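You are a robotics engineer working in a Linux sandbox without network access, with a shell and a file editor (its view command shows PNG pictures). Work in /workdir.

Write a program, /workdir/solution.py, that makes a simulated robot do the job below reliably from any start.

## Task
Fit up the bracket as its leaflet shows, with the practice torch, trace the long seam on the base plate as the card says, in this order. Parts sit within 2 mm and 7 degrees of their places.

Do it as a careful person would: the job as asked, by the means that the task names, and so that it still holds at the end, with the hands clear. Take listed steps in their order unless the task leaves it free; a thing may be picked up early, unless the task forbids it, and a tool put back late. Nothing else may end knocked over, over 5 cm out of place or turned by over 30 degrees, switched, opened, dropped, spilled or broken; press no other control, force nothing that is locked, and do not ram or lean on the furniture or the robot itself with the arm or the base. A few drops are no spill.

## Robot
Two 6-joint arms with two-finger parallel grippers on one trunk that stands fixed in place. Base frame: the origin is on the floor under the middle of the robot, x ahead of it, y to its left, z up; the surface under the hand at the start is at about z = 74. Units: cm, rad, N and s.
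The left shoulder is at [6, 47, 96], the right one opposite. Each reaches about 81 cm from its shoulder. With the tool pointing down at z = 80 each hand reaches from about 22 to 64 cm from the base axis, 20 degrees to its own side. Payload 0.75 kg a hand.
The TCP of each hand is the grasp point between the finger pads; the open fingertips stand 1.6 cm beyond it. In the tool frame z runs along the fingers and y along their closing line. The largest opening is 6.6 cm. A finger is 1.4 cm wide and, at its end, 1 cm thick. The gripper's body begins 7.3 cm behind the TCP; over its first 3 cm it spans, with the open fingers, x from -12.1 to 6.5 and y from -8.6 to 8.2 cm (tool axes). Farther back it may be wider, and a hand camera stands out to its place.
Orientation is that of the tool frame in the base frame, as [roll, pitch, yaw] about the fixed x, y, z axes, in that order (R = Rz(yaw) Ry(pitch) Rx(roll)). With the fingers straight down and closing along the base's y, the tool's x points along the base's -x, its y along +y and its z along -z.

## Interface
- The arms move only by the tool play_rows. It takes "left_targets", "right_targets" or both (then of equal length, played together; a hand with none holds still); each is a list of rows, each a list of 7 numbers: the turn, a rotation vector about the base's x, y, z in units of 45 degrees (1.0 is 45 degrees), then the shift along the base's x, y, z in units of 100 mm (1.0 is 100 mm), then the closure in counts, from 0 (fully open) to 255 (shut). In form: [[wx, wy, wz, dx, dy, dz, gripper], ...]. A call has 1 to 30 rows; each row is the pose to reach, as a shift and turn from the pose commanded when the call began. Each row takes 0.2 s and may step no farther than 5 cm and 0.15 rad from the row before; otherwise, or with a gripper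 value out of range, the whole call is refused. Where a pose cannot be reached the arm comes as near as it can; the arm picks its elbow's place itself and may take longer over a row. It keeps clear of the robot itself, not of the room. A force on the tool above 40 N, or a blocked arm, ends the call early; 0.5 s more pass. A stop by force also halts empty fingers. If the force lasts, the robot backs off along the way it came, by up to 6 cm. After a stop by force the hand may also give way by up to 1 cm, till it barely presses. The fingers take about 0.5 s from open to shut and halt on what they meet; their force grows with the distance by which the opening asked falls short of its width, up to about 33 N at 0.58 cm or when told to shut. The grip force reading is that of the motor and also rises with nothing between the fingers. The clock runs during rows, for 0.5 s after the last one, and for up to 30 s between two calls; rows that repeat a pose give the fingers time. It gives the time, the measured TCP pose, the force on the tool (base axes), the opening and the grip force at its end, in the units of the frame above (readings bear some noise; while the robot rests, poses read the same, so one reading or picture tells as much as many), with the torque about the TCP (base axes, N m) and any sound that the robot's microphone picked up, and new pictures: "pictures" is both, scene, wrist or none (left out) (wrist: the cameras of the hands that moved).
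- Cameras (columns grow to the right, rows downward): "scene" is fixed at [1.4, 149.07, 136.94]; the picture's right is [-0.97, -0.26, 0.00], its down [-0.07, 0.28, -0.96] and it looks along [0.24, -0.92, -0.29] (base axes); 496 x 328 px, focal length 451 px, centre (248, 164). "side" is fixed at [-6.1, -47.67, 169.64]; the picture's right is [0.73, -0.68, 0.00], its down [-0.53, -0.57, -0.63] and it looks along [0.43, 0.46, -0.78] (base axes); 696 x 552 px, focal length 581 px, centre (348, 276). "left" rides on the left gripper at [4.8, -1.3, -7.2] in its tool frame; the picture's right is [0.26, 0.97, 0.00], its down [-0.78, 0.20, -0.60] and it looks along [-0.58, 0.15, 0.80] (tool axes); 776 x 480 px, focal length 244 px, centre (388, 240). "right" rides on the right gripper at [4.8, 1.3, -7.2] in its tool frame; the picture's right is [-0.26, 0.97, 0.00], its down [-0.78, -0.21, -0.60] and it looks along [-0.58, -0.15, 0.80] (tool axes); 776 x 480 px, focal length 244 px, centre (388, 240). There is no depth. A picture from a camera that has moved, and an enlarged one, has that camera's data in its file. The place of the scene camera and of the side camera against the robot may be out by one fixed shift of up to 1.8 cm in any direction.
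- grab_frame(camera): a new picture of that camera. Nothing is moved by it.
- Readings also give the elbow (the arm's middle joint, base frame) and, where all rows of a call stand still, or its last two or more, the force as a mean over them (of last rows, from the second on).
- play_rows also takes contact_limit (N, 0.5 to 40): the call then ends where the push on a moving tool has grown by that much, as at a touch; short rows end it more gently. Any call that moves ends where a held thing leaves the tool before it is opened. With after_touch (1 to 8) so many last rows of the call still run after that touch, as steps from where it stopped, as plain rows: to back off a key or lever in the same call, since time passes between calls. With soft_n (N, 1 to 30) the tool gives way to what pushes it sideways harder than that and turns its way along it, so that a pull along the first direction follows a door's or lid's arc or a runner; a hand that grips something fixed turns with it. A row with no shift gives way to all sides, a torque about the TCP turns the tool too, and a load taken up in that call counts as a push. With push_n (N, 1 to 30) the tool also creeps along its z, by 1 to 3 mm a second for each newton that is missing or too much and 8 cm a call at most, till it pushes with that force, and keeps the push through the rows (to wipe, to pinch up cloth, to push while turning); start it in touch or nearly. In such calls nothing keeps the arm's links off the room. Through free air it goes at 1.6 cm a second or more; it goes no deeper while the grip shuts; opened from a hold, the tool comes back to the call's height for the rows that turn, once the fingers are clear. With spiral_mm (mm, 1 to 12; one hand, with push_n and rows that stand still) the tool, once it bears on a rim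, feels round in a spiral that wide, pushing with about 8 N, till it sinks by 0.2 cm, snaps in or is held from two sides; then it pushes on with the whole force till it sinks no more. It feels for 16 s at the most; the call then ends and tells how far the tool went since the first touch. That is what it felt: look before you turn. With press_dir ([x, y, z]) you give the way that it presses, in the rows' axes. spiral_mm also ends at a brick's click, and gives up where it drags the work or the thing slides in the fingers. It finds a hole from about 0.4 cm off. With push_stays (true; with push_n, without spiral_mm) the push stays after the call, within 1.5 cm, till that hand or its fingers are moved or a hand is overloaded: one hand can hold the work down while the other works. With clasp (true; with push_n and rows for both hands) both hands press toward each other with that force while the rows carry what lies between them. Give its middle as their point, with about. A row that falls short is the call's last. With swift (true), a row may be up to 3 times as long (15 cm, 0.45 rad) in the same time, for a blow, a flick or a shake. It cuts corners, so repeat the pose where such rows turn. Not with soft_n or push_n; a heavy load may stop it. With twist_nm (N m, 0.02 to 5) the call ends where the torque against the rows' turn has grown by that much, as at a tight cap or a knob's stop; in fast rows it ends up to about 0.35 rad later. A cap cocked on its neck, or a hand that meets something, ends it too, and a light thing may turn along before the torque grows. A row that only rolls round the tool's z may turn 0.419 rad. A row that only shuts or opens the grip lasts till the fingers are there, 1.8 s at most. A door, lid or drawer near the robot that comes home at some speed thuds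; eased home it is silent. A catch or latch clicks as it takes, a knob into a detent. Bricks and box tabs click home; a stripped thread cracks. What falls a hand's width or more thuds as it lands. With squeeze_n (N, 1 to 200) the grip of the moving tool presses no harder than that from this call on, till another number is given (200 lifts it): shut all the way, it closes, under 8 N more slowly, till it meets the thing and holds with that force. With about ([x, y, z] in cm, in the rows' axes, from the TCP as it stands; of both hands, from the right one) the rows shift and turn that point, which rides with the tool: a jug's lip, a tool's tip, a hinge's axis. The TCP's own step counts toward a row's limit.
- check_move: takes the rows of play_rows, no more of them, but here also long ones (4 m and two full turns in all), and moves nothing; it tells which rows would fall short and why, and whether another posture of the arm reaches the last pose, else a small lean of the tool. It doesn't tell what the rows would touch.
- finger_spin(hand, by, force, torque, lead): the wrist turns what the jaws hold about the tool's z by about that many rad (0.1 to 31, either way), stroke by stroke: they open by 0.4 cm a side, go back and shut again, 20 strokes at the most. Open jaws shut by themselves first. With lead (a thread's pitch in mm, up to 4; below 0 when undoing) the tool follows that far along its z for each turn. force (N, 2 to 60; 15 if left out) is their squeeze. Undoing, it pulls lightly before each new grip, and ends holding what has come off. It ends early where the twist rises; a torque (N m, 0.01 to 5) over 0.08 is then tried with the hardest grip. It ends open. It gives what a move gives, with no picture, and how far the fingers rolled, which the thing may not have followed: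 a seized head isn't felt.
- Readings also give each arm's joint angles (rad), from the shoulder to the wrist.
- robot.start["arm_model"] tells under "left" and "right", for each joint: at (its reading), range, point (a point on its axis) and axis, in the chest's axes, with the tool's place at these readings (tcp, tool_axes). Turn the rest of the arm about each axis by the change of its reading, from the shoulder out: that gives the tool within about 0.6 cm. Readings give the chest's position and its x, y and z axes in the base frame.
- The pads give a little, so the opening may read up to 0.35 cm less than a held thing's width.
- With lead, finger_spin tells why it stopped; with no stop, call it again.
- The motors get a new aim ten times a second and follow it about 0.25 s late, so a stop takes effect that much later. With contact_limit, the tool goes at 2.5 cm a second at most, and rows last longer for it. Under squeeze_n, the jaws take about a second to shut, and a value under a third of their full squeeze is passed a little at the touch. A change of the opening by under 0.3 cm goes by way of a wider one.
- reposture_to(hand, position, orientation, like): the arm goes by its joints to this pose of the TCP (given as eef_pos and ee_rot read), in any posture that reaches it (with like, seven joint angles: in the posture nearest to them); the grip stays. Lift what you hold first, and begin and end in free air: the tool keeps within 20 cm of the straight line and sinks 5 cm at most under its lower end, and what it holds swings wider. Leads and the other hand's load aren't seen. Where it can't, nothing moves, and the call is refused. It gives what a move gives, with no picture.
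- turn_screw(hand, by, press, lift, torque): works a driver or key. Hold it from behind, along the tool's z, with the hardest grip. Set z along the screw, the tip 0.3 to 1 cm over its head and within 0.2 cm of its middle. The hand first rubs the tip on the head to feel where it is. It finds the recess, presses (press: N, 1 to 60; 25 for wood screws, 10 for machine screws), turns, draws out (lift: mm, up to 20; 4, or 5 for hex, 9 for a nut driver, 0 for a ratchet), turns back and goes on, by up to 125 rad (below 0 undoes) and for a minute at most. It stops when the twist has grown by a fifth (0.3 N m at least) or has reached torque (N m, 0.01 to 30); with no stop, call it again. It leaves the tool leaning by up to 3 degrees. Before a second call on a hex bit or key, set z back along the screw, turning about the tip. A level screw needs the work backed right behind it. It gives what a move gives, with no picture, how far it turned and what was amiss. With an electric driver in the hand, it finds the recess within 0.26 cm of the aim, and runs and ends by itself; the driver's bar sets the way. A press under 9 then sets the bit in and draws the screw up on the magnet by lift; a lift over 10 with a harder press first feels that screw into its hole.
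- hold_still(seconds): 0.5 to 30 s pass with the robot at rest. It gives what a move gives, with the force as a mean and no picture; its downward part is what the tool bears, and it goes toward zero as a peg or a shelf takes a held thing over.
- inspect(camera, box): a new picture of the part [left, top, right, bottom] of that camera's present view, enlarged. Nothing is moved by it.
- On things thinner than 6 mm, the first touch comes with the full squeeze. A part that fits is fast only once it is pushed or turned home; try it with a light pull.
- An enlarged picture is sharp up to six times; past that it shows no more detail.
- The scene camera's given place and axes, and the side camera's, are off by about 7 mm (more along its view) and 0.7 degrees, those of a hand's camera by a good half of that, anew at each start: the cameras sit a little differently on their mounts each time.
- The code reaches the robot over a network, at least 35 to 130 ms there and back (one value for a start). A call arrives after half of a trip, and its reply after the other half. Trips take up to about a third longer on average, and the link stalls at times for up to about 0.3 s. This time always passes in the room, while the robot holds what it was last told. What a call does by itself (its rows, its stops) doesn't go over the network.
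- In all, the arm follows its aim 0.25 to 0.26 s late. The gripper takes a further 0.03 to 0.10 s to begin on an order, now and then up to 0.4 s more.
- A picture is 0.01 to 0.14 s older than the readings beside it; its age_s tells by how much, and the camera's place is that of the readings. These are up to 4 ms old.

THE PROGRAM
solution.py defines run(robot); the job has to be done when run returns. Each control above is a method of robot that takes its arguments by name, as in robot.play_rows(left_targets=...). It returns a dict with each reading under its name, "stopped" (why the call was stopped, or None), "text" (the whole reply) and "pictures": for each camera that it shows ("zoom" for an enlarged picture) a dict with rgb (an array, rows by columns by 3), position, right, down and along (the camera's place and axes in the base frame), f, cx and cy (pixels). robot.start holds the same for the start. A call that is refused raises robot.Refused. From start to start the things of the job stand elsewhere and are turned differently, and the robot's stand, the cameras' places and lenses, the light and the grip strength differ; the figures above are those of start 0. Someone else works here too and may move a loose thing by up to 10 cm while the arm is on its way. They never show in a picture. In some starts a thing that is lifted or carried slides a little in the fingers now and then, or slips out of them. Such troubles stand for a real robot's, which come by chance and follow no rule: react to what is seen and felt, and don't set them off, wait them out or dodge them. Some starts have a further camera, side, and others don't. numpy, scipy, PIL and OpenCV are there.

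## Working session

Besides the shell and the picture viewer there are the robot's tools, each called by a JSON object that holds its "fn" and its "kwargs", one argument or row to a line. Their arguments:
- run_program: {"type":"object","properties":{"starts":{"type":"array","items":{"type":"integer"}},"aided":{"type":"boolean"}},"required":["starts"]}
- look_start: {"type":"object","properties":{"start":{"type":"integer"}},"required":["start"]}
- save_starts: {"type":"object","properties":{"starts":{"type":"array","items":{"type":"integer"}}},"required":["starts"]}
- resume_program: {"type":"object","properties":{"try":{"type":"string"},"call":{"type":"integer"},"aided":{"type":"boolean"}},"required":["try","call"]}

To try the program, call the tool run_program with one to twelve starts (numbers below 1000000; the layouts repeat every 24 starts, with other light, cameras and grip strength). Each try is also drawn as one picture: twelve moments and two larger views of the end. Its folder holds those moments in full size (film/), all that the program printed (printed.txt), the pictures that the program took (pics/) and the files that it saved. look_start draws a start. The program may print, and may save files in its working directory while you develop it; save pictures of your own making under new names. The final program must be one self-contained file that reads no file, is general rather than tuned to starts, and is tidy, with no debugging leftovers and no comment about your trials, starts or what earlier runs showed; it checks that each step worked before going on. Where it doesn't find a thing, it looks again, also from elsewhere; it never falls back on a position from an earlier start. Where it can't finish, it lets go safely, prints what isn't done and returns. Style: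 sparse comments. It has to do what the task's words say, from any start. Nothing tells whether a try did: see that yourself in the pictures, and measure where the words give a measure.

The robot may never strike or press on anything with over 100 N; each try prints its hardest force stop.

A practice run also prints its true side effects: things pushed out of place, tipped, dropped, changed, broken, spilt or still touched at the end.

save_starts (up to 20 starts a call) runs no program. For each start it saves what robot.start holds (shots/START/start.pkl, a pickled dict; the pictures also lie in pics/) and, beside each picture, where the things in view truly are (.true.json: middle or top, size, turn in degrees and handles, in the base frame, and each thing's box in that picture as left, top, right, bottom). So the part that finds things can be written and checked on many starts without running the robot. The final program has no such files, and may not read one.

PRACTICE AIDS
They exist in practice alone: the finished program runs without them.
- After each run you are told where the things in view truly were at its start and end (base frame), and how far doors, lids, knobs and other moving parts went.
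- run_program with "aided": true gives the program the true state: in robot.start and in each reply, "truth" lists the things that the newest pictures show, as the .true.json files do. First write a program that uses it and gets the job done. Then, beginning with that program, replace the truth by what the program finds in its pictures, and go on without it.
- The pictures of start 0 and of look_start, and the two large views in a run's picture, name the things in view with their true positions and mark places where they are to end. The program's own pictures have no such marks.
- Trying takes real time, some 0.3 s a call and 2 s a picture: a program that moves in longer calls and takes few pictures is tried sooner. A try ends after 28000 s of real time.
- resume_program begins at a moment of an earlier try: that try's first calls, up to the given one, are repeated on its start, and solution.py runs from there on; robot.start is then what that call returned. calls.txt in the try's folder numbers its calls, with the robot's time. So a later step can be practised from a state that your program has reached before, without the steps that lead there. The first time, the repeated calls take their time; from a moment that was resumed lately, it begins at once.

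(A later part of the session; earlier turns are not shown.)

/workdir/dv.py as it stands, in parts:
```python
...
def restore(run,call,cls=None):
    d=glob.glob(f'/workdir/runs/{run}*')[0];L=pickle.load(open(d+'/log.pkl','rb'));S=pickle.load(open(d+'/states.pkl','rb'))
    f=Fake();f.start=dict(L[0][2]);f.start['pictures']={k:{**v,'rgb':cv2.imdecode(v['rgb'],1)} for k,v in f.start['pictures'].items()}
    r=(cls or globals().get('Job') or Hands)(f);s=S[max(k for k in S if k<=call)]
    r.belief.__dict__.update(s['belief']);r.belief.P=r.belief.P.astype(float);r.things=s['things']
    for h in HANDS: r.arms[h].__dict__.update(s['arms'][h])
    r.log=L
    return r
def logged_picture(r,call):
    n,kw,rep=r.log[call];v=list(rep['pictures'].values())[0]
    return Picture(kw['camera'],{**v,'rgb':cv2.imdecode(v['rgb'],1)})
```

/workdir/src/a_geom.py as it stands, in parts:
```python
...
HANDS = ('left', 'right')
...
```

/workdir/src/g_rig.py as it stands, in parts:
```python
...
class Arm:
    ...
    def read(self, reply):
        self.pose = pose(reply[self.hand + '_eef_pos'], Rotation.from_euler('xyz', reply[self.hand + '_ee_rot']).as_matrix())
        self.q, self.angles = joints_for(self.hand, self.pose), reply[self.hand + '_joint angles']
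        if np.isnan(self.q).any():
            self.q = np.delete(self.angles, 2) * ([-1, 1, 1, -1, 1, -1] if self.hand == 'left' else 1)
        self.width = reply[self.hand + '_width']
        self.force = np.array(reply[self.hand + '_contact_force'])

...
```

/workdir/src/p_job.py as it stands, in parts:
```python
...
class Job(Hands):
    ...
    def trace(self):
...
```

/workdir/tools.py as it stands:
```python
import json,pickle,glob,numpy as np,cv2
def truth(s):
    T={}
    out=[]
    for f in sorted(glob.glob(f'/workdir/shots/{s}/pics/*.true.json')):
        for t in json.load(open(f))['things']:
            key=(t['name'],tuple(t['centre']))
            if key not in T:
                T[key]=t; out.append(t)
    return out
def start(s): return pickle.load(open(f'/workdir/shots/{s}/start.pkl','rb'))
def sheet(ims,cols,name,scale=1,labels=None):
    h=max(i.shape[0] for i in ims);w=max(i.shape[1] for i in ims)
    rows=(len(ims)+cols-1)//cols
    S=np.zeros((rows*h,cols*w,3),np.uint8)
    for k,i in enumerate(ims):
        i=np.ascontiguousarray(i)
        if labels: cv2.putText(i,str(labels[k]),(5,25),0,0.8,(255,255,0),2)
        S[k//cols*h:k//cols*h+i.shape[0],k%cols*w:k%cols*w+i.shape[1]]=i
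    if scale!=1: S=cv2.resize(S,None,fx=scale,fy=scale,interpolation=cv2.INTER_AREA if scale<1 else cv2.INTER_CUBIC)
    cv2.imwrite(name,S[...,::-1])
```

{"fn": "run_program", "kwargs": {
  "starts": [0,1,2,3,4,5,6,7,8,9,10,11],
  "aided": true
}}

```text
start 0: the program ran to its end; ended at 38 s after 27 calls; force stops 0; side effects: none; picture: runs/024_start0/film.png
truly, at the start (base frame, cm): base plate middle [39.8, -9.4, 74.9], turned -60.0 degrees; web plate middle [53.7, 16.4, 77.9], turned -88.0 degrees; small gusset middle [43.1, 19.2, 77.5], turned 2.0 degrees; end plate middle [43.8, 12.8, 78.2], turned 2.0 degrees; red lock pin middle [27.9, 25.5, 77.4], turned 150.0 degrees; red lock pin middle [62.2, 21.7, 76.2], turned 34.0 degrees; practice torch middle [46.5, -37.8, 76.4], turned -48.0 degrees; cream parts board middle [41.7, 15.9, 75.7], turned -88.0 degrees; torch run card middle [69.4, -32.9, 87.3], turned -98.0 degrees
truly, at the end (base frame, cm): base plate middle [39.8, -9.4, 74.9], turned -60.0 degrees; web plate middle [53.7, 16.4, 77.9], turned -88.0 degrees; small gusset middle [43.1, 19.2, 77.5], turned 2.0 degrees; end plate middle [43.8, 12.8, 78.2], turned 2.0 degrees; red lock pin middle [27.9, 25.5, 77.4], turned 150.0 degrees; red lock pin middle [62.2, 21.7, 76.2], turned 34.0 degrees; practice torch middle [46.5, -37.8, 76.4], turned -48.0 degrees; cream parts board middle [41.7, 15.9, 75.7], turned -88.0 degrees; teal mailer left inner wall middle [38.6, -63.4, 74.1], turned to -0.0 degrees (shut 90.0, open 0.0); teal mailer left wall top middle [38.6, -66.5, 74.1], turned to -0.0 degrees (shut 90.0, open 0.0); teal mailer left outer wall middle [38.6, -69.7, 74.1], turned to -0.0 degrees (shut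 90.0, open 0.0); teal mailer left back ear middle [46.5, -70.8, 74.1], turned to 0.0 degrees (shut 90.0, open 0.0)
truly, parts that move: teal mailer left inner wall turns from 90 (shut) to 0 (open) degrees: -0 at the start, -0 to -0 on the way, -0 at the end; teal mailer left front ear turns from 90 (shut) to 0 (open) degrees: -0 at the start, -0 to -0 on the way, -0 at the end; teal mailer left outer wall turns from 90 (shut) to 0 (open) degrees: -0 at the start, -0 to -0 on the way, -0 at the end; teal mailer left back ear turns from 90 (shut) to 0 (open) degrees: 0 at the start, 0 to 0 on the way, 0 at the end; teal mailer left wall top turns from 90 (shut) to 0 (open) degrees: -0 at the start, -0 to -0 on the way, -0 at the end

start 1: the program ran to its end; ended at 40 s after 28 calls; force stops 0; side effects: none; picture: runs/024_start1/film.png
truly, at the start (base frame, cm): base plate middle [42.2, 4.5, 76.7], turned -86.0 degrees; web plate middle [63.7, 5.9, 77.9], turned -86.0 degrees; small gusset middle [53.0, 8.4, 77.5], turned 4.0 degrees; end plate middle [53.9, 2.1, 78.2], turned 4.0 degrees; red lock pin middle [46.8, -12.1, 76.2], turned -128.0 degrees; red lock pin middle [43.6, -35.6, 76.2], turned 137.0 degrees; practice torch middle [41.6, -27.1, 75.5], turned -81.0 degrees; torch run card middle [71.0, -44.2, 87.3], turned -106.0 degrees; cream parts board middle [51.7, 5.1, 75.7], turned -86.0 degrees
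truly, at the end (base frame, cm): base plate middle [42.2, 4.5, 76.7], turned -86.0 degrees; web plate middle [63.7, 5.9, 77.9], turned -86.0 degrees; small gusset middle [53.0, 8.4, 77.5], turned 4.0 degrees; end plate middle [53.9, 2.1, 78.2], turned 4.0 degrees; red lock pin middle [46.8, -12.1, 76.2], turned -128.0 degrees; red lock pin middle [43.6, -35.6, 76.2], turned 137.0 degrees; practice torch middle [41.6, -27.1, 75.5], turned -81.0 degrees; cream parts board middle [51.7, 5.1, 75.7], turned -86.0 degrees; teal mailer left inner wall middle [43.6, -73.4, 74.1], turned to -0.0 degrees (shut 90.0, open 0.0)
truly, parts that move: teal mailer left inner wall turns from 90 (shut) to 0 (open) degrees: -0 at the start, -0 to -0 on the way, -0 at the end

start 2: the program ran to its end; ended at 38 s after 27 calls; force stops 0; side effects: none; picture: runs/024_start2/film.png
truly, at the start (base frame, cm): base plate middle [33.0, 23.1, 76.7], turned -90.0 degrees; web plate middle [54.5, 23.1, 77.9], turned -90.0 degrees; small gusset middle [44.0, 26.3, 77.5], turned 0.0 degrees; end plate middle [44.5, 19.9, 78.2], turned 0.0 degrees; red lock pin middle [49.3, 7.0, 74.9], turned 0.0 degrees; red lock pin middle [58.7, -10.6, 76.2], turned 36.0 degrees; practice torch middle [40.4, -11.6, 76.1], turned 72.0 degrees; cream parts board middle [42.5, 23.1, 75.7], turned -90.0 degrees; leaflet middle [78.2, 13.2, 87.3], turned -91.0 degrees
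truly, at the end (base frame, cm): base plate middle [33.0, 23.1, 76.7], turned -90.0 degrees; web plate middle [54.5, 23.1, 77.9], turned -90.0 degrees; small gusset middle [44.0, 26.3, 77.5], turned 0.0 degrees; end plate middle [44.5, 19.9, 78.2], turned 0.0 degrees; red lock pin middle [49.3, 7.0, 74.9], turned 0.0 degrees; red lock pin middle [58.7, -10.6, 76.2], turned 36.0 degrees; practice torch middle [40.4, -11.6, 76.1], turned 72.0 degrees; cream parts board middle [42.5, 23.1, 75.7], turned -90.0 degrees; teal mailer left inner wall middle [38.6, -58.4, 74.1], turned to -0.0 degrees (shut 90.0, open 0.0); teal mailer left wall top middle [38.6, -61.5, 74.1], turned to -0.0 degrees (shut 90.0, open 0.0); teal mailer left front ear middle [30.7, -65.8, 74.1], turned to -0.0 degrees (shut 90.0, open 0.0); teal mailer left outer wall middle [38.6, -64.7, 74.1], turned to -0.0 degrees (shut 90.0, open 0.0); teal mailer left back ear middle [46.5, -65.8, 74.1], turned to 0.0 degrees (shut 90.0, open 0.0); teal mailer front wall middle [30.6, -77.0, 74.1], turned to 0.0 degrees (shut 90.0, open 0.0)
truly, parts that move: teal mailer left inner wall turns from 90 (shut) to 0 (open) degrees: -0 at the start, -0 to -0 on the way, -0 at the end; teal mailer left wall top turns from 90 (shut) to 0 (open) degrees: -0 at the start, -0 to -0 on the way, -0 at the end; teal mailer left front ear turns from 90 (shut) to 0 (open) degrees: -0 at the start, -0 to -0 on the way, -0 at the end; teal mailer left outer wall turns from 90 (shut) to 0 (open) degrees: -0 at the start, -0 to -0 on the way, -0 at the end; teal mailer left back ear turns from 90 (shut) to 0 (open) degrees: 0 at the start, 0 to 0 on the way, 0 at the end; teal mailer front wall turns from 90 (shut) to 0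 (open) degrees: 0 at the start, 0 to 0 on the way, 0 at the end

start 3: the program ran to its end; ended at 43 s after 28 calls; force stops 0; side effects: none; picture: runs/024_start3/film.png
truly, at the start (base frame, cm): base plate middle [35.7, 23.4, 76.7], turned -81.0 degrees; web plate middle [56.9, 26.7, 77.9], turned -81.0 degrees; small gusset middle [46.1, 28.2, 77.5], turned 9.0 degrees; end plate middle [47.5, 22.0, 78.2], turned 9.0 degrees; red lock pin middle [56.0, 15.4, 77.4], turned -164.0 degrees; red lock pin middle [27.4, -0.6, 76.2], turned -39.0 degrees; practice torch middle [42.5, -39.1, 75.5], turned -165.0 degrees; torch run card middle [69.3, -27.1, 87.3], turned -73.0 degrees; teal mailer left inner wall middle [33.6, -53.4, 74.1], turned to -0.0 degrees (shut 90.0, open 0.0); teal mailer left wall top middle [33.6, -56.5, 74.1], turned to -0.0 degrees (shut 90.0, open 0.0)
truly, at the end (base frame, cm): base plate middle [35.7, 23.4, 76.7], turned -81.0 degrees; web plate middle [56.9, 26.7, 77.9], turned -81.0 degrees; small gusset middle [46.1, 28.2, 77.5], turned 9.0 degrees; end plate middle [47.5, 22.0, 78.2], turned 9.0 degrees; red lock pin middle [56.0, 15.4, 77.4], turned -164.0 degrees; red lock pin middle [27.4, -0.6, 76.2], turned -39.0 degrees; practice torch middle [42.5, -39.1, 75.5], turned -165.0 degrees; teal mailer left inner wall middle [33.6, -53.4, 74.1], turned to -0.0 degrees (shut 90.0, open 0.0); teal mailer left wall top middle [33.6, -56.5, 74.1], turned to -0.0 degrees (shut 90.0, open 0.0); teal mailer left outer wall middle [33.6, -59.7, 74.1], turned to -0.0 degrees (shut 90.0, open 0.0); teal mailer left front ear middle [25.7, -60.8, 74.1], turned to -0.0 degrees (shut 90.0, open 0.0);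 teal mailer left back ear middle [41.5, -60.8, 74.1], turned to 0.0 degrees (shut 90.0, open 0.0); cream parts board middle [45.1, 24.8, 75.7], turned -81.0 degrees; teal mailer left lid wing middle [49.6, -61.7, 74.1], turned to 0.0 degrees (shut 90.0, open 0.0); teal mailer middle [33.6, -72.0, 74.1], turned -90.0 degrees; teal mailer front wall middle [25.6, -72.0, 74.1], turned to 0.0 degrees (shut 90.0, open 0.0)
truly, parts that move: teal mailer left inner wall turns from 90 (shut) to 0 (open) degrees: -0 at the start, -0 to -0 on the way, -0 at the end; teal mailer left wall top turns from 90 (shut) to 0 (open) degrees: -0 at the start, -0 to -0 on the way, -0 at the end; teal mailer left back ear turns from 90 (shut) to 0 (open) degrees: 0 at the start, 0 to 0 on the way, 0 at the end; teal mailer left outer wall turns from 90 (shut) to 0 (open) degrees: -0 at the start, -0 to -0 on the way, -0 at the end; teal mailer left lid wing turns from 90 (shut) to 0 (open) degrees: 0 at the start, 0 to 0 on the way, 0 at the end; teal mailer left front ear turns from 90 (shut) to 0 (open) degrees: -0 at the start, -0 to -0 on the way, -0 at the end; teal mailer front wall turns from 90 (shut) to 0 (open) degrees: 0 at the start, 0 to 0 on the way, 0 at the end

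start 4: the program ran to its end; ended at 37 s after 25 calls; force stops 0; side effects: none; picture: runs/024_start4/film.png
truly, at the start (base frame, cm): base plate middle [32.5, 2.2, 76.7], turned -82.0 degrees; web plate middle [53.8, 5.3, 77.9], turned -82.0 degrees; small gusset middle [43.0, 7.0, 77.5], turned 8.0 degrees; end plate middle [44.3, 0.7, 78.2], turned 8.0 degrees; red lock pin middle [50.7, -18.6, 77.2], turned 140.0 degrees; red lock pin middle [42.4, -25.3, 76.2], turned 131.0 degrees; practice torch middle [46.8, -39.9, 75.5], turned -88.0 degrees; cream parts board middle [41.9, 3.6, 75.7], turned -82.0 degrees; leaflet middle [73.2, -3.4, 87.3], turned -89.0 degrees; torch run card middle [71.2, -53.4, 87.3], turned -90.0 degrees
truly, at the end (base frame, cm): base plate middle [32.5, 2.2, 76.7], turned -82.0 degrees; web plate middle [53.8, 5.3, 77.9], turned -82.0 degrees; small gusset middle [43.0, 7.0, 77.5], turned 8.0 degrees; end plate middle [44.3, 0.7, 78.2], turned 8.0 degrees; red lock pin middle [50.7, -18.6, 77.2], turned 140.0 degrees; red lock pin middle [42.4, -25.3, 76.2], turned 131.0 degrees; practice torch middle [46.8, -39.9, 75.5], turned -88.0 degrees; cream parts board middle [41.9, 3.6, 75.7], turned -82.0 degrees; leaflet middle [73.2, -3.4, 87.3], turned -89.0 degrees; teal mailer left inner wall middle [38.6, -73.4, 74.1], turned to -0.0 degrees (shut 90.0, open 0.0)
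truly, parts that move: teal mailer left inner wall turns from 90 (shut) to 0 (open) degrees: -0 at the start, -0 to -0 on the way, -0 at the end

start 5: the program ran to its end; ended at 36 s after 25 calls; force stops 0; side effects: none; picture: runs/024_start5/film.png
truly, at the start (base frame, cm): base plate middle [37.1, -11.8, 74.8], turned -137.0 degrees; web plate middle [56.8, 14.0, 77.9], turned -92.0 degrees; small gusset middle [46.5, 17.6, 77.5], turned -2.0 degrees; end plate middle [46.7, 11.2, 78.2], turned -2.0 degrees; red lock pin middle [51.6, 29.1, 76.2], turned 76.0 degrees; red lock pin middle [54.9, -19.2, 77.2], turned 72.0 degrees; practice torch middle [37.8, -22.6, 75.8], turned 121.0 degrees; cream parts board middle [44.9, 14.4, 75.7], turned -92.0 degrees
truly, at the end (base frame, cm): base plate middle [37.1, -11.8, 74.8], turned -137.0 degrees; web plate middle [56.8, 14.0, 77.9], turned -92.0 degrees; small gusset middle [46.5, 17.6, 77.5], turned -2.0 degrees; end plate middle [46.7, 11.2, 78.2], turned -2.0 degrees; red lock pin middle [51.6, 29.1, 76.2], turned 76.0 degrees; red lock pin middle [54.9, -19.2, 77.2], turned 72.0 degrees; practice torch middle [37.8, -22.6, 75.8], turned 121.0 degrees; cream parts board middle [44.9, 14.4, 75.7], turned -92.0 degrees; teal mailer left inner wall middle [38.6, -63.4, 74.1], turned to -0.0 degrees (shut 90.0, open 0.0); teal mailer left wall top middle [38.6, -66.5, 74.1], turned to -0.0 degrees (shut 90.0, open 0.0); teal mailer left front ear middle [30.7, -70.8, 74.1], turned to -0.0 degrees (shut 90.0, open 0.0); teal mailer left outer wall middle [38.6, -69.7, 74.1], turned to -0.0 degrees (shut 90.0, open 0.0); teal mailer left back ear middle [46.5, -70.8, 74.1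], turned to 0.0 degrees (shut 90.0, open 0.0)
truly, parts that move: teal mailer left inner wall turns from 90 (shut) to 0 (open) degrees: -0 at the start, -0 to -0 on the way, -0 at the end; teal mailer left wall top turns from 90 (shut) to 0 (open) degrees: -0 at the start, -0 to -0 on the way, -0 at the end; teal mailer left front ear turns from 90 (shut) to 0 (open) degrees: -0 at the start, -0 to -0 on the way, -0 at the end; teal mailer left outer wall turns from 90 (shut) to 0 (open) degrees: -0 at the start, -0 to -0 on the way, -0 at the end; teal mailer left back ear turns from 90 (shut) to 0 (open) degrees: 0 at the start, 0 to 0 on the way, 0 at the end

start 6: the program ran to its end; ended at 37 s after 25 calls; force stops 0; side effects: none; picture: runs/024_start6/film.png
truly, at the start (base frame, cm): base plate middle [37.0, 12.3, 76.7], turned -99.0 degrees; web plate middle [58.3, 9.0, 77.9], turned -99.0 degrees; small gusset middle [48.4, 13.8, 77.5], turned -9.0 degrees; end plate middle [47.9, 7.4, 78.2], turned -9.0 degrees; red lock pin middle [51.8, -0.1, 77.4], turned 81.0 degrees; red lock pin middle [38.8, -10.8, 76.2], turned -171.0 degrees; practice torch middle [34.1, -26.2, 75.5], turned 138.0 degrees; cream parts board middle [46.4, 10.8, 75.7], turned -99.0 degrees
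truly, at the end (base frame, cm): base plate middle [37.0, 12.3, 76.7], turned -99.0 degrees; web plate middle [58.3, 9.0, 77.9], turned -99.0 degrees; small gusset middle [48.4, 13.8, 77.5], turned -9.0 degrees; end plate middle [47.9, 7.4, 78.2], turned -9.0 degrees; red lock pin middle [51.8, -0.1, 77.4], turned 81.0 degrees; red lock pin middle [38.8, -10.8, 76.2], turned -171.0 degrees; practice torch middle [34.1, -26.2, 75.5], turned 138.0 degrees; cream parts board middle [46.4, 10.8, 75.7], turned -99.0 degrees; teal mailer left inner wall middle [38.6, -68.4, 74.1], turned to -0.0 degrees (shut 90.0, open 0.0); torch run card middle [64.9, -49.7, 87.3], turned -106.0 degrees; teal mailer left front ear middle [30.7, -75.8, 74.1], turned to -0.0 degrees (shut 90.0, open 0.0); teal mailer left outer wall middle [38.6, -74.7, 74.1], turned to -0.0 degrees (shut 90.0, open 0.0); leaflet middle [79.2, 2.6, 87.3], turned -94.0 degrees
truly, parts that move: teal mailer left inner wall turns from 90 (shut) to 0 (open) degrees: -0 at the start, -0 to -0 on the way, -0 at the end; teal mailer left front ear turns from 90 (shut) to 0 (open) degrees: -0 at the start, -0 to -0 on the way, -0 at the end; teal mailer left outer wall turns from 90 (shut) to 0 (open) degrees: -0 at the start, -0 to -0 on the way, -0 at the end

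start 7: the program ran to its end; ended at 38 s after 26 calls; force stops 0; side effects: none; picture: runs/024_start7/film.png
truly, at the start (base frame, cm): base plate middle [33.1, 16.7, 76.7], turned -96.0 degrees; web plate middle [54.5, 14.6, 77.9], turned -96.0 degrees; small gusset middle [44.4, 18.8, 77.5], turned -6.0 degrees; end plate middle [44.2, 12.4, 78.2], turned -6.0 degrees; red lock pin middle [63.6, 15.2, 76.2], turned -144.0 degrees; red lock pin middle [55.1, 25.7, 77.4], turned 143.0 degrees; practice torch middle [35.9, -12.3, 75.5], turned 147.0 degrees; cream parts board middle [42.5, 15.8, 75.7], turned -96.0 degrees
truly, at the end (base frame, cm): base plate middle [33.1, 16.7, 76.7], turned -96.0 degrees; web plate middle [54.5, 14.6, 77.9], turned -96.0 degrees; small gusset middle [44.4, 18.8, 77.5], turned -6.0 degrees; end plate middle [44.2, 12.4, 78.2], turned -6.0 degrees; red lock pin middle [63.6, 15.2, 76.2], turned -144.0 degrees; red lock pin middle [55.1, 25.7, 77.4], turned 143.0 degrees; practice torch middle [35.9, -12.3, 75.5], turned 147.0 degrees; cream parts board middle [42.5, 15.8, 75.7], turned -96.0 degrees; teal mailer left inner wall middle [38.6, -63.4, 74.1], turned to -0.0 degrees (shut 90.0, open 0.0); teal mailer left wall top middle [38.6, -66.5, 74.1], turned to -0.0 degrees (shut 90.0, open 0.0); teal mailer left front ear middle [30.7, -70.8, 74.1], turned to -0.0 degrees (shut 90.0, open 0.0); teal mailer left outer wall middle [38.6, -69.7, 74.1], turned to -0.0 degrees (shut 90.0, open 0.0); teal mailer left back ear middle [46.5, -70.8, 74.1], turned to 0.0 degrees (shut 90.0, open 0.0)
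truly, parts that move: teal mailer left inner wall turns from 90 (shut) to 0 (open) degrees: -0 at the start, -0 to -0 on the way, -0 at the end; teal mailer left wall top turns from 90 (shut) to 0 (open) degrees: -0 at the start, -0 to -0 on the way, -0 at the end; teal mailer left front ear turns from 90 (shut) to 0 (open) degrees: -0 at the start, -0 to -0 on the way, -0 at the end; teal mailer left outer wall turns from 90 (shut) to 0 (open) degrees: -0 at the start, -0 to -0 on the way, -0 at the end; teal mailer left back ear turns from 90 (shut) to 0 (open) degrees: 0 at the start, 0 to 0 on the way, 0 at the end

start 8: the program ran to its end; ended at 40 s after 27 calls; force stops 0; side effects: none; picture: runs/024_start8/film.png
truly, at the start (base frame, cm): base plate middle [34.5, 12.6, 76.7], turned -93.0 degrees; web plate middle [56.0, 11.5, 77.9], turned -93.0 degrees; small gusset middle [45.7, 15.2, 77.5], turned -3.0 degrees; end plate middle [45.8, 8.8, 78.2], turned -3.0 degrees; red lock pin middle [42.2, -3.3, 76.2], turned 116.0 degrees; red lock pin middle [29.5, -18.8, 76.2], turned 47.0 degrees; practice torch middle [56.0, -25.3, 76.1], turned -130.0 degrees; cream parts board middle [44.0, 12.1, 75.7], turned -93.0 degrees
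truly, at the end (base frame, cm): base plate middle [34.5, 12.6, 76.7], turned -93.0 degrees; web plate middle [56.0, 11.5, 77.9], turned -93.0 degrees; small gusset middle [45.7, 15.2, 77.5], turned -3.0 degrees; end plate middle [45.8, 8.8, 78.2], turned -3.0 degrees; red lock pin middle [42.2, -3.3, 76.2], turned 116.0 degrees; red lock pin middle [29.5, -18.8, 76.2], turned 47.0 degrees; practice torch middle [56.0, -25.3, 76.1], turned -130.0 degrees; cream parts board middle [44.0, 12.1, 75.7], turned -93.0 degrees; teal mailer left inner wall middle [38.6, -68.4, 74.1], turned to -0.0 degrees (shut 90.0, open 0.0); teal mailer left front ear middle [30.7, -75.8, 74.1], turned to -0.0 degrees (shut 90.0, open 0.0); teal mailer left outer wall middle [38.6, -74.7, 74.1], turned to -0.0 degrees (shut 90.0, open 0.0)
truly, parts that move: teal mailer left inner wall turns from 90 (shut) to 0 (open) degrees: -0 at the start, -0 to -0 on the way, -0 at the end; teal mailer left front ear turns from 90 (shut) to 0 (open) degrees: -0 at the start, -0 to -0 on the way, -0 at the end; teal mailer left outer wall turns from 90 (shut) to 0 (open) degrees: -0 at the start, -0 to -0 on the way, -0 at the end

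start 9: the program ran to its end; ended at 36 s after 25 calls; force stops 0; side effects: none; picture: runs/024_start9/film.png
truly, at the start (base frame, cm): base plate middle [40.6, 12.8, 76.7], turned -89.0 degrees; web plate middle [62.1, 13.2, 77.9], turned -89.0 degrees; small gusset middle [51.6, 16.2, 77.5], turned 1.0 degrees; end plate middle [52.2, 9.8, 78.2], turned 1.0 degrees; red lock pin middle [46.9, 22.9, 77.4], turned -65.0 degrees; red lock pin middle [30.8, 1.3, 76.2], turned -108.0 degrees; practice torch middle [56.8, -32.4, 75.5], turned -91.0 degrees; cream parts board middle [50.1, 13.0, 75.7], turned -89.0 degrees
truly, at the end (base frame, cm): base plate middle [40.6, 12.8, 76.7], turned -89.0 degrees; web plate middle [62.1, 13.2, 77.9], turned -89.0 degrees; small gusset middle [51.6, 16.2, 77.5], turned 1.0 degrees; end plate middle [52.2, 9.8, 78.2], turned 1.0 degrees; red lock pin middle [46.9, 22.9, 77.4], turned -65.0 degrees; red lock pin middle [30.8, 1.3, 76.2], turned -108.0 degrees; practice torch middle [56.8, -32.4, 75.5], turned -91.0 degrees; cream parts board middle [50.1, 13.0, 75.7], turned -89.0 degrees; teal mailer left inner wall middle [43.6, -63.4, 74.1], turned to -0.0 degrees (shut 90.0, open 0.0); teal mailer left wall top middle [43.6, -66.5, 74.1], turned to -0.0 degrees (shut 90.0, open 0.0); teal mailer left outer wall middle [43.6, -69.7, 74.1], turned to -0.0 degrees (shut 90.0, open 0.0)
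truly, parts that move: teal mailer left inner wall turns from 90 (shut) to 0 (open) degrees: -0 at the start, -0 to -0 on the way, -0 at the end; teal mailer left wall top turns from 90 (shut) to 0 (open) degrees: -0 at the start, -0 to -0 on the way, -0 at the end; teal mailer left front ear turns from 90 (shut) to 0 (open) degrees: -0 at the start, -0 to -0 on the way, -0 at the end; teal mailer left outer wall turns from 90 (shut) to 0 (open) degrees: -0 at the start, -0 to -0 on the way, -0 at the end

start 10: the program ran to its end; ended at 43 s after 28 calls; force stops 0; side effects: none; picture: runs/024_start10/film.png
truly, at the start (base frame, cm): base plate middle [34.0, 10.2, 76.7], turned -93.0 degrees; web plate middle [55.4, 9.0, 77.9], turned -93.0 degrees; small gusset middle [45.2, 12.8, 77.5], turned -3.0 degrees; end plate middle [45.3, 6.4, 78.2], turned -3.0 degrees; red lock pin middle [52.0, 25.9, 76.2], turned -128.0 degrees; red lock pin middle [36.3, -10.1, 76.2], turned 58.0 degrees; practice torch middle [36.1, -28.3, 75.5], turned -41.0 degrees; cream parts board middle [43.4, 9.7, 75.7], turned -93.0 degrees
truly, at the end (base frame, cm): base plate middle [34.0, 10.2, 76.7], turned -93.0 degrees; web plate middle [55.4, 9.0, 77.9], turned -93.0 degrees; small gusset middle [45.2, 12.8, 77.5], turned -3.0 degrees; end plate middle [45.3, 6.4, 78.2], turned -3.0 degrees; red lock pin middle [52.0, 25.9, 76.2], turned -128.0 degrees; red lock pin middle [36.3, -10.1, 76.2], turned 58.0 degrees; practice torch middle [36.1, -28.3, 75.5], turned -41.0 degrees; cream parts board middle [43.4, 9.7, 75.7], turned -93.0 degrees; teal mailer left inner wall middle [38.6, -68.4, 74.1], turned to -0.0 degrees (shut 90.0, open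 0.0); teal mailer left wall top middle [38.6, -71.5, 74.1], turned to -0.0 degrees (shut 90.0, open 0.0); teal mailer left front ear middle [30.7, -75.8, 74.1], turned to -0.0 degrees (shut 90.0, open 0.0); teal mailer left outer wall middle [38.6, -74.7, 74.1], turned to -0.0 degrees (shut 90.0, open 0.0); leaflet middle [78.4, 2.3, 87.3], turned -86.0 degrees
truly, parts that move: teal mailer left inner wall turns from 90 (shut) to 0 (open) degrees: -0 at the start, -0 to -0 on the way, -0 at the end; teal mailer left front ear turns from 90 (shut) to 0 (open) degrees: -0 at the start, -0 to -0 on the way, -0 at the end; teal mailer left outer wall turns from 90 (shut) to 0 (open) degrees: -0 at the start, -0 to -0 on the way, -0 at the end; teal mailer left wall top turns from 90 (shut) to 0 (open) degrees: -0 at the start, -0 to -0 on the way, -0 at the end

start 11: the program ran to its end; ended at 36 s after 25 calls; force stops 0; side effects: none; picture: runs/024_start11/film.png
truly, at the start (base frame, cm): base plate middle [38.0, 10.6, 76.7], turned -95.0 degrees; web plate middle [59.4, 8.6, 77.9], turned -95.0 degrees; small gusset middle [49.3, 12.8, 77.5], turned -5.0 degrees; end plate middle [49.2, 6.4, 78.2], turned -5.0 degrees; red lock pin middle [47.9, -1.3, 77.6], turned -26.0 degrees; red lock pin middle [53.2, 18.3, 77.4], turned -170.0 degrees; practice torch middle [48.0, -35.1, 75.5], turned -112.0 degrees; cream parts board middle [47.5, 9.7, 75.7], turned -95.0 degrees; leaflet middle [76.2, 2.9, 87.3], turned -85.0 degrees
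truly, at the end (base frame, cm): base plate middle [38.0, 10.6, 76.7], turned -95.0 degrees; web plate middle [59.4, 8.6, 77.9], turned -95.0 degrees; small gusset middle [49.3, 12.8, 77.5], turned -5.0 degrees; end plate middle [49.2, 6.4, 78.2], turned -5.0 degrees; red lock pin middle [47.9, -1.3, 77.6], turned -26.0 degrees; red lock pin middle [53.2, 18.3, 77.4], turned -170.0 degrees; practice torch middle [48.0, -35.1, 75.5], turned -112.0 degrees; cream parts board middle [47.5, 9.7, 75.7], turned -95.0 degrees; teal mailer left inner wall middle [38.6, -68.4, 74.1], turned to -0.0 degrees (shut 90.0, open 0.0); teal mailer left wall top middle [38.6, -71.5, 74.1], turned to -0.0 degrees (shut 90.0, open 0.0); leaflet middle [76.2, 2.9, 87.3], turned -85.0 degrees; teal mailer left front ear middle [30.7, -75.8, 74.1], turned to -0.0 degrees (shut 90.0, open 0.0); teal mailer left outer wall middle [38.6, -74.7, 74.1], turned to -0.0 degrees (shut 90.0, open 0.0)
truly, parts that move: teal mailer left inner wall turns from 90 (shut) to 0 (open) degrees: -0 at the start, -0 to -0 on the way, -0 at the end; teal mailer left wall top turns from 90 (shut) to 0 (open) degrees: -0 at the start, -0 to -0 on the way, -0 at the end; teal mailer left front ear turns from 90 (shut) to 0 (open) degrees: -0 at the start, -0 to -0 on the way, -0 at the end; teal mailer left outer wall turns from 90 (shut) to 0 (open) degrees: -0 at the start, -0 to -0 on the way, -0 at the end
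```

```bash
cd /workdir && cat > sv.py <<'EOF'
from dv import *
import re
def views(s,run='02[45]'):
    d=glob.glob(f'/workdir/runs/{run}_start{s}')[0]
    return d,{(int(m[2]),m[3]):int(m[1]) for m in re.finditer(r'\[(\d+)\] view (\d) (\w+)',open(d+'/trace.txt').read())}
def view(s,k,c):
    d,V=views(s);r=restore(d.split('/')[-1]+'/',V[k,c]) if 0 else restore(d.split('/')[-1]+'$',V[k,c])
    return r,logged_picture(r,V[k,c])
EOF
sed -i "s#d=glob.glob(f'/workdir/runs/{run}\*')\[0\];L=pickle#d=glob.glob(f'/workdir/runs/{run}*'.replace('\$*',''))[0];L=pickle#" dv.py && python3 -c "
from sv import *
sheet([view(5,k,c)[1].rgb for k in range(4) for c in HANDS],2,'/tmp/a.png')
"
```

```text
(no output)
```

View /tmp/a.png

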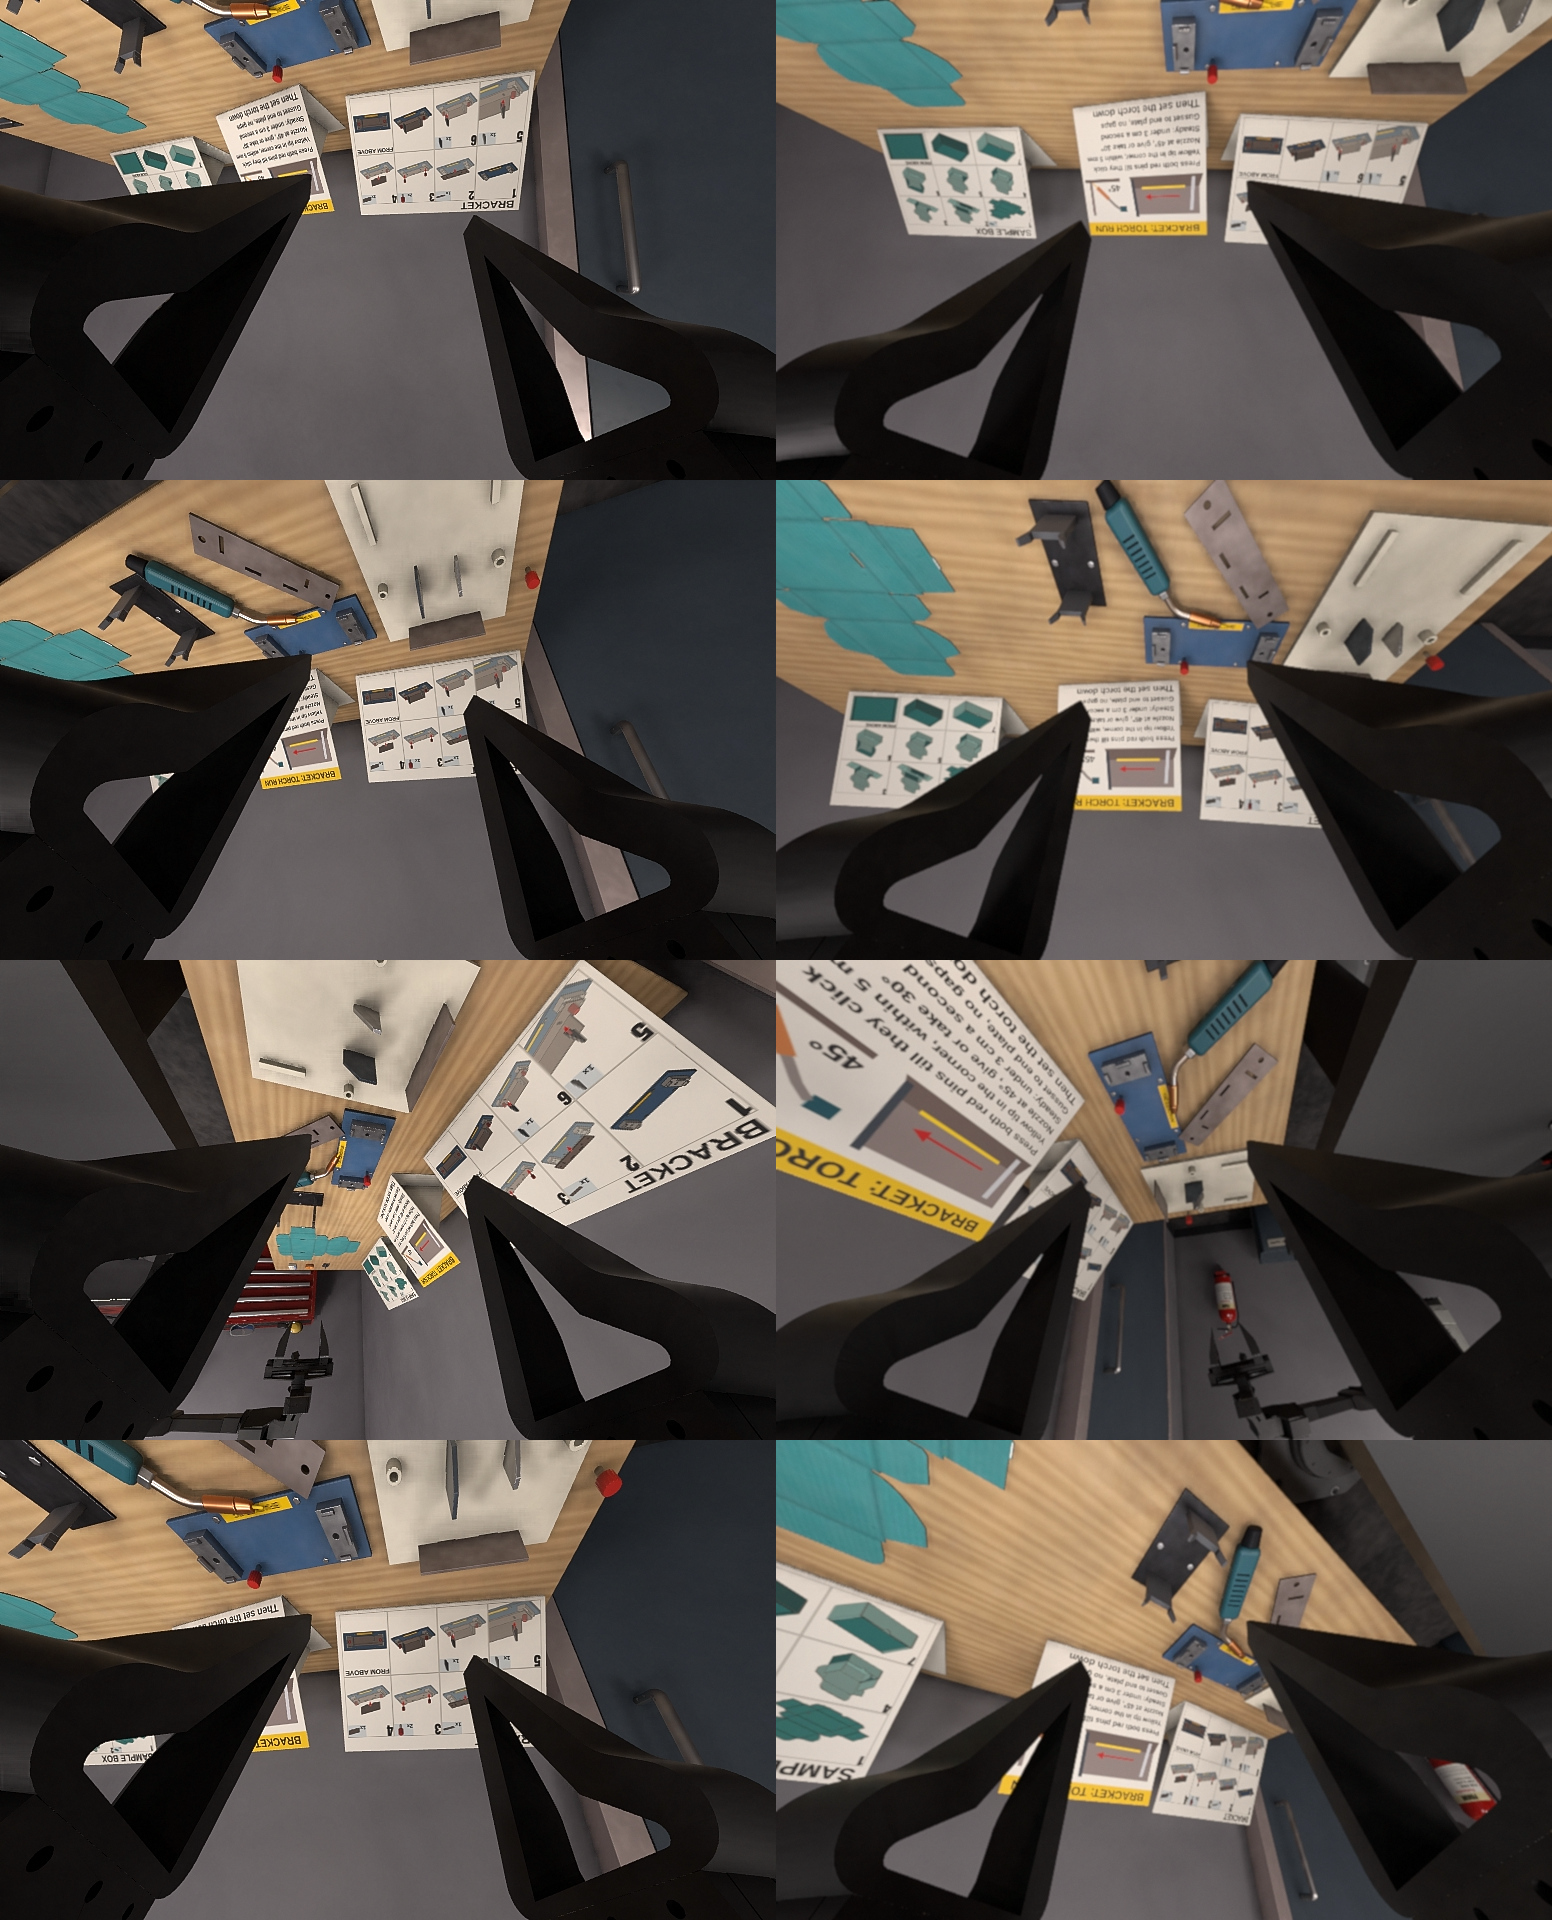

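```bash
cd /workdir && python3 -c "
from sv import *
def crop(im,x0,y0,x1,y1,k): return (255*(cv2.resize(im[y0:y1,x0:x1],None,fx=k,fy=k,interpolation=cv2.INTER_CUBIC)/255)**.6).astype('u1')
a=start(6)['pictures']['side']['rgb'];b=start(10)['pictures']['side']['rgb'];c=start(22)['pictures']['right']['rgb'];d=start(4)['pictures']['side']['rgb']
sheet([crop(a,305,395,475,552,4),crop(b,315,410,485,552,4),crop(c,70,70,280,240,3.4),crop(d,250,320,400,440,4.5),crop(start(7)['pictures']['side']['rgb'],450,100,696,552,1.4),crop(start(11)['pictures']['side']['rgb'],380,150,696,480,1.9)],3,'/tmp/a.png')
for t in truth(4):
    if t['name'] in('leaflet','torch run card'): print(t)
"; cat dims.py | head -40
```

```text
{'name': 'leaflet', 'centre': [73.2, -3.4, 87.3], 'size': [42.0, 19.3, 26.5], 'yaw': -89.0, 'tilt': 0, 'foot_top_z': [74.0, 100.5], 'box': [152, 281, 442, 480]}
{'name': 'torch run card', 'centre': [71.2, -53.4, 87.3], 'size': [30.0, 19.3, 26.5], 'yaw': -90.0, 'tilt': 0, 'foot_top_z': [74.0, 100.5], 'box': [125, 302, 140, 308]}
"""refine numeric literals of a shape's source from fitted pictures"""
from dv import *
import re,dv
from scipy.spatial import cKDTree
def refine(expr,src,lits,obs,iters=3,prior=0.3,win=0.25):
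    """src: python source with the literals; expr builds shape (or list of shapes); obs: list of [picture,T,blockers,(k)]"""
    val=np.array([float(l) for l in lits])
    def build(v):
        m=dict(zip(lits,v));t=re.sub(r'(?<![\w.])\d+\.?\d*',lambda x:repr(float(m[x.group()])) if x.group() in m else x.group(),src)
        g=dict(vars(dv));exec(t,g);return eval(expr,g)
    v0=val.copy()
    for it in range(iters):
        S=build(val);D=[]
        feat=lambda m:np.c_[m[:,:3],abs(m[:,3:6])*2,(m[:,6:9]+m[:,9:12])*2]
        for k in range(len(val)):
            v=val.copy();v[k]+=0.02;m=build(v).marks;D.append((cKDTree(feat(m)),m))
        A=np.eye(len(val))/prior**2;bv=A@(v0-val);sh=[]
        for o in obs:
            p,T,bl=o[:3];m=edges_in_view(p,S,T,bl,600)
            if len(m)<30: continue
            uv,ac,dep,sl=project_edges(p,m,T);px=p.f/dep
            w0=np.maximum(win*px/(1+it)**1.3,1.2)
            pk,off=edge_peaks(p,m,uv,ac,1,int(w0.max()*2)+3)
            vt=pk*np.exp(-.5*(off/w0[:,None])**2);b=vt.argmax(1);r=np.arange(len(m));w=vt[r,b]/(0.4**2+(0.02*px)**2)*0.1;d=off[r,b];sh.append(vt.max(1).mean())
            G=[]
            for tr,mm in D:
                dd=mm[tr.query(feat(m))[1],:3]-m[:,:3];dd-=m[:,3:6]*(dd*m[:,3:6]).sum(1)[:,None];dd[norm(dd,axis=1)>0.06]=0
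                G.append((dd*sl[:,3:]).sum(1)/0.02)
            G=np.array(G).T
            Pi=np.linalg.inv(sl.T@(sl*w[:,None])+np.diag([1e4]*3+[25]*3));C=sl.T@(G*w[:,None]);e=sl.T@(w*d)
            A+=G.T@(G*w[:,None])-C.T@Pi@C;bv+=G.T@(w*d)-C.T@Pi@e
            o.append((Pi,C,e))
        dx=np.linalg.solve(A,bv);val=val+dx
        for o in obs:
            if len(o)>3: Pi,C,e=o.pop();o[1]=o[1]@nudge(Pi@(e-C@dx))
    print(expr,'share %.2f'%np.mean(sh),'; '.join(f'{l}->{v:.3f}({s*10:.2f})' for l,v,s in zip(lits,val,np.sqrt(np.diag(np.linalg.inv(A))))))
    return build(val)
```

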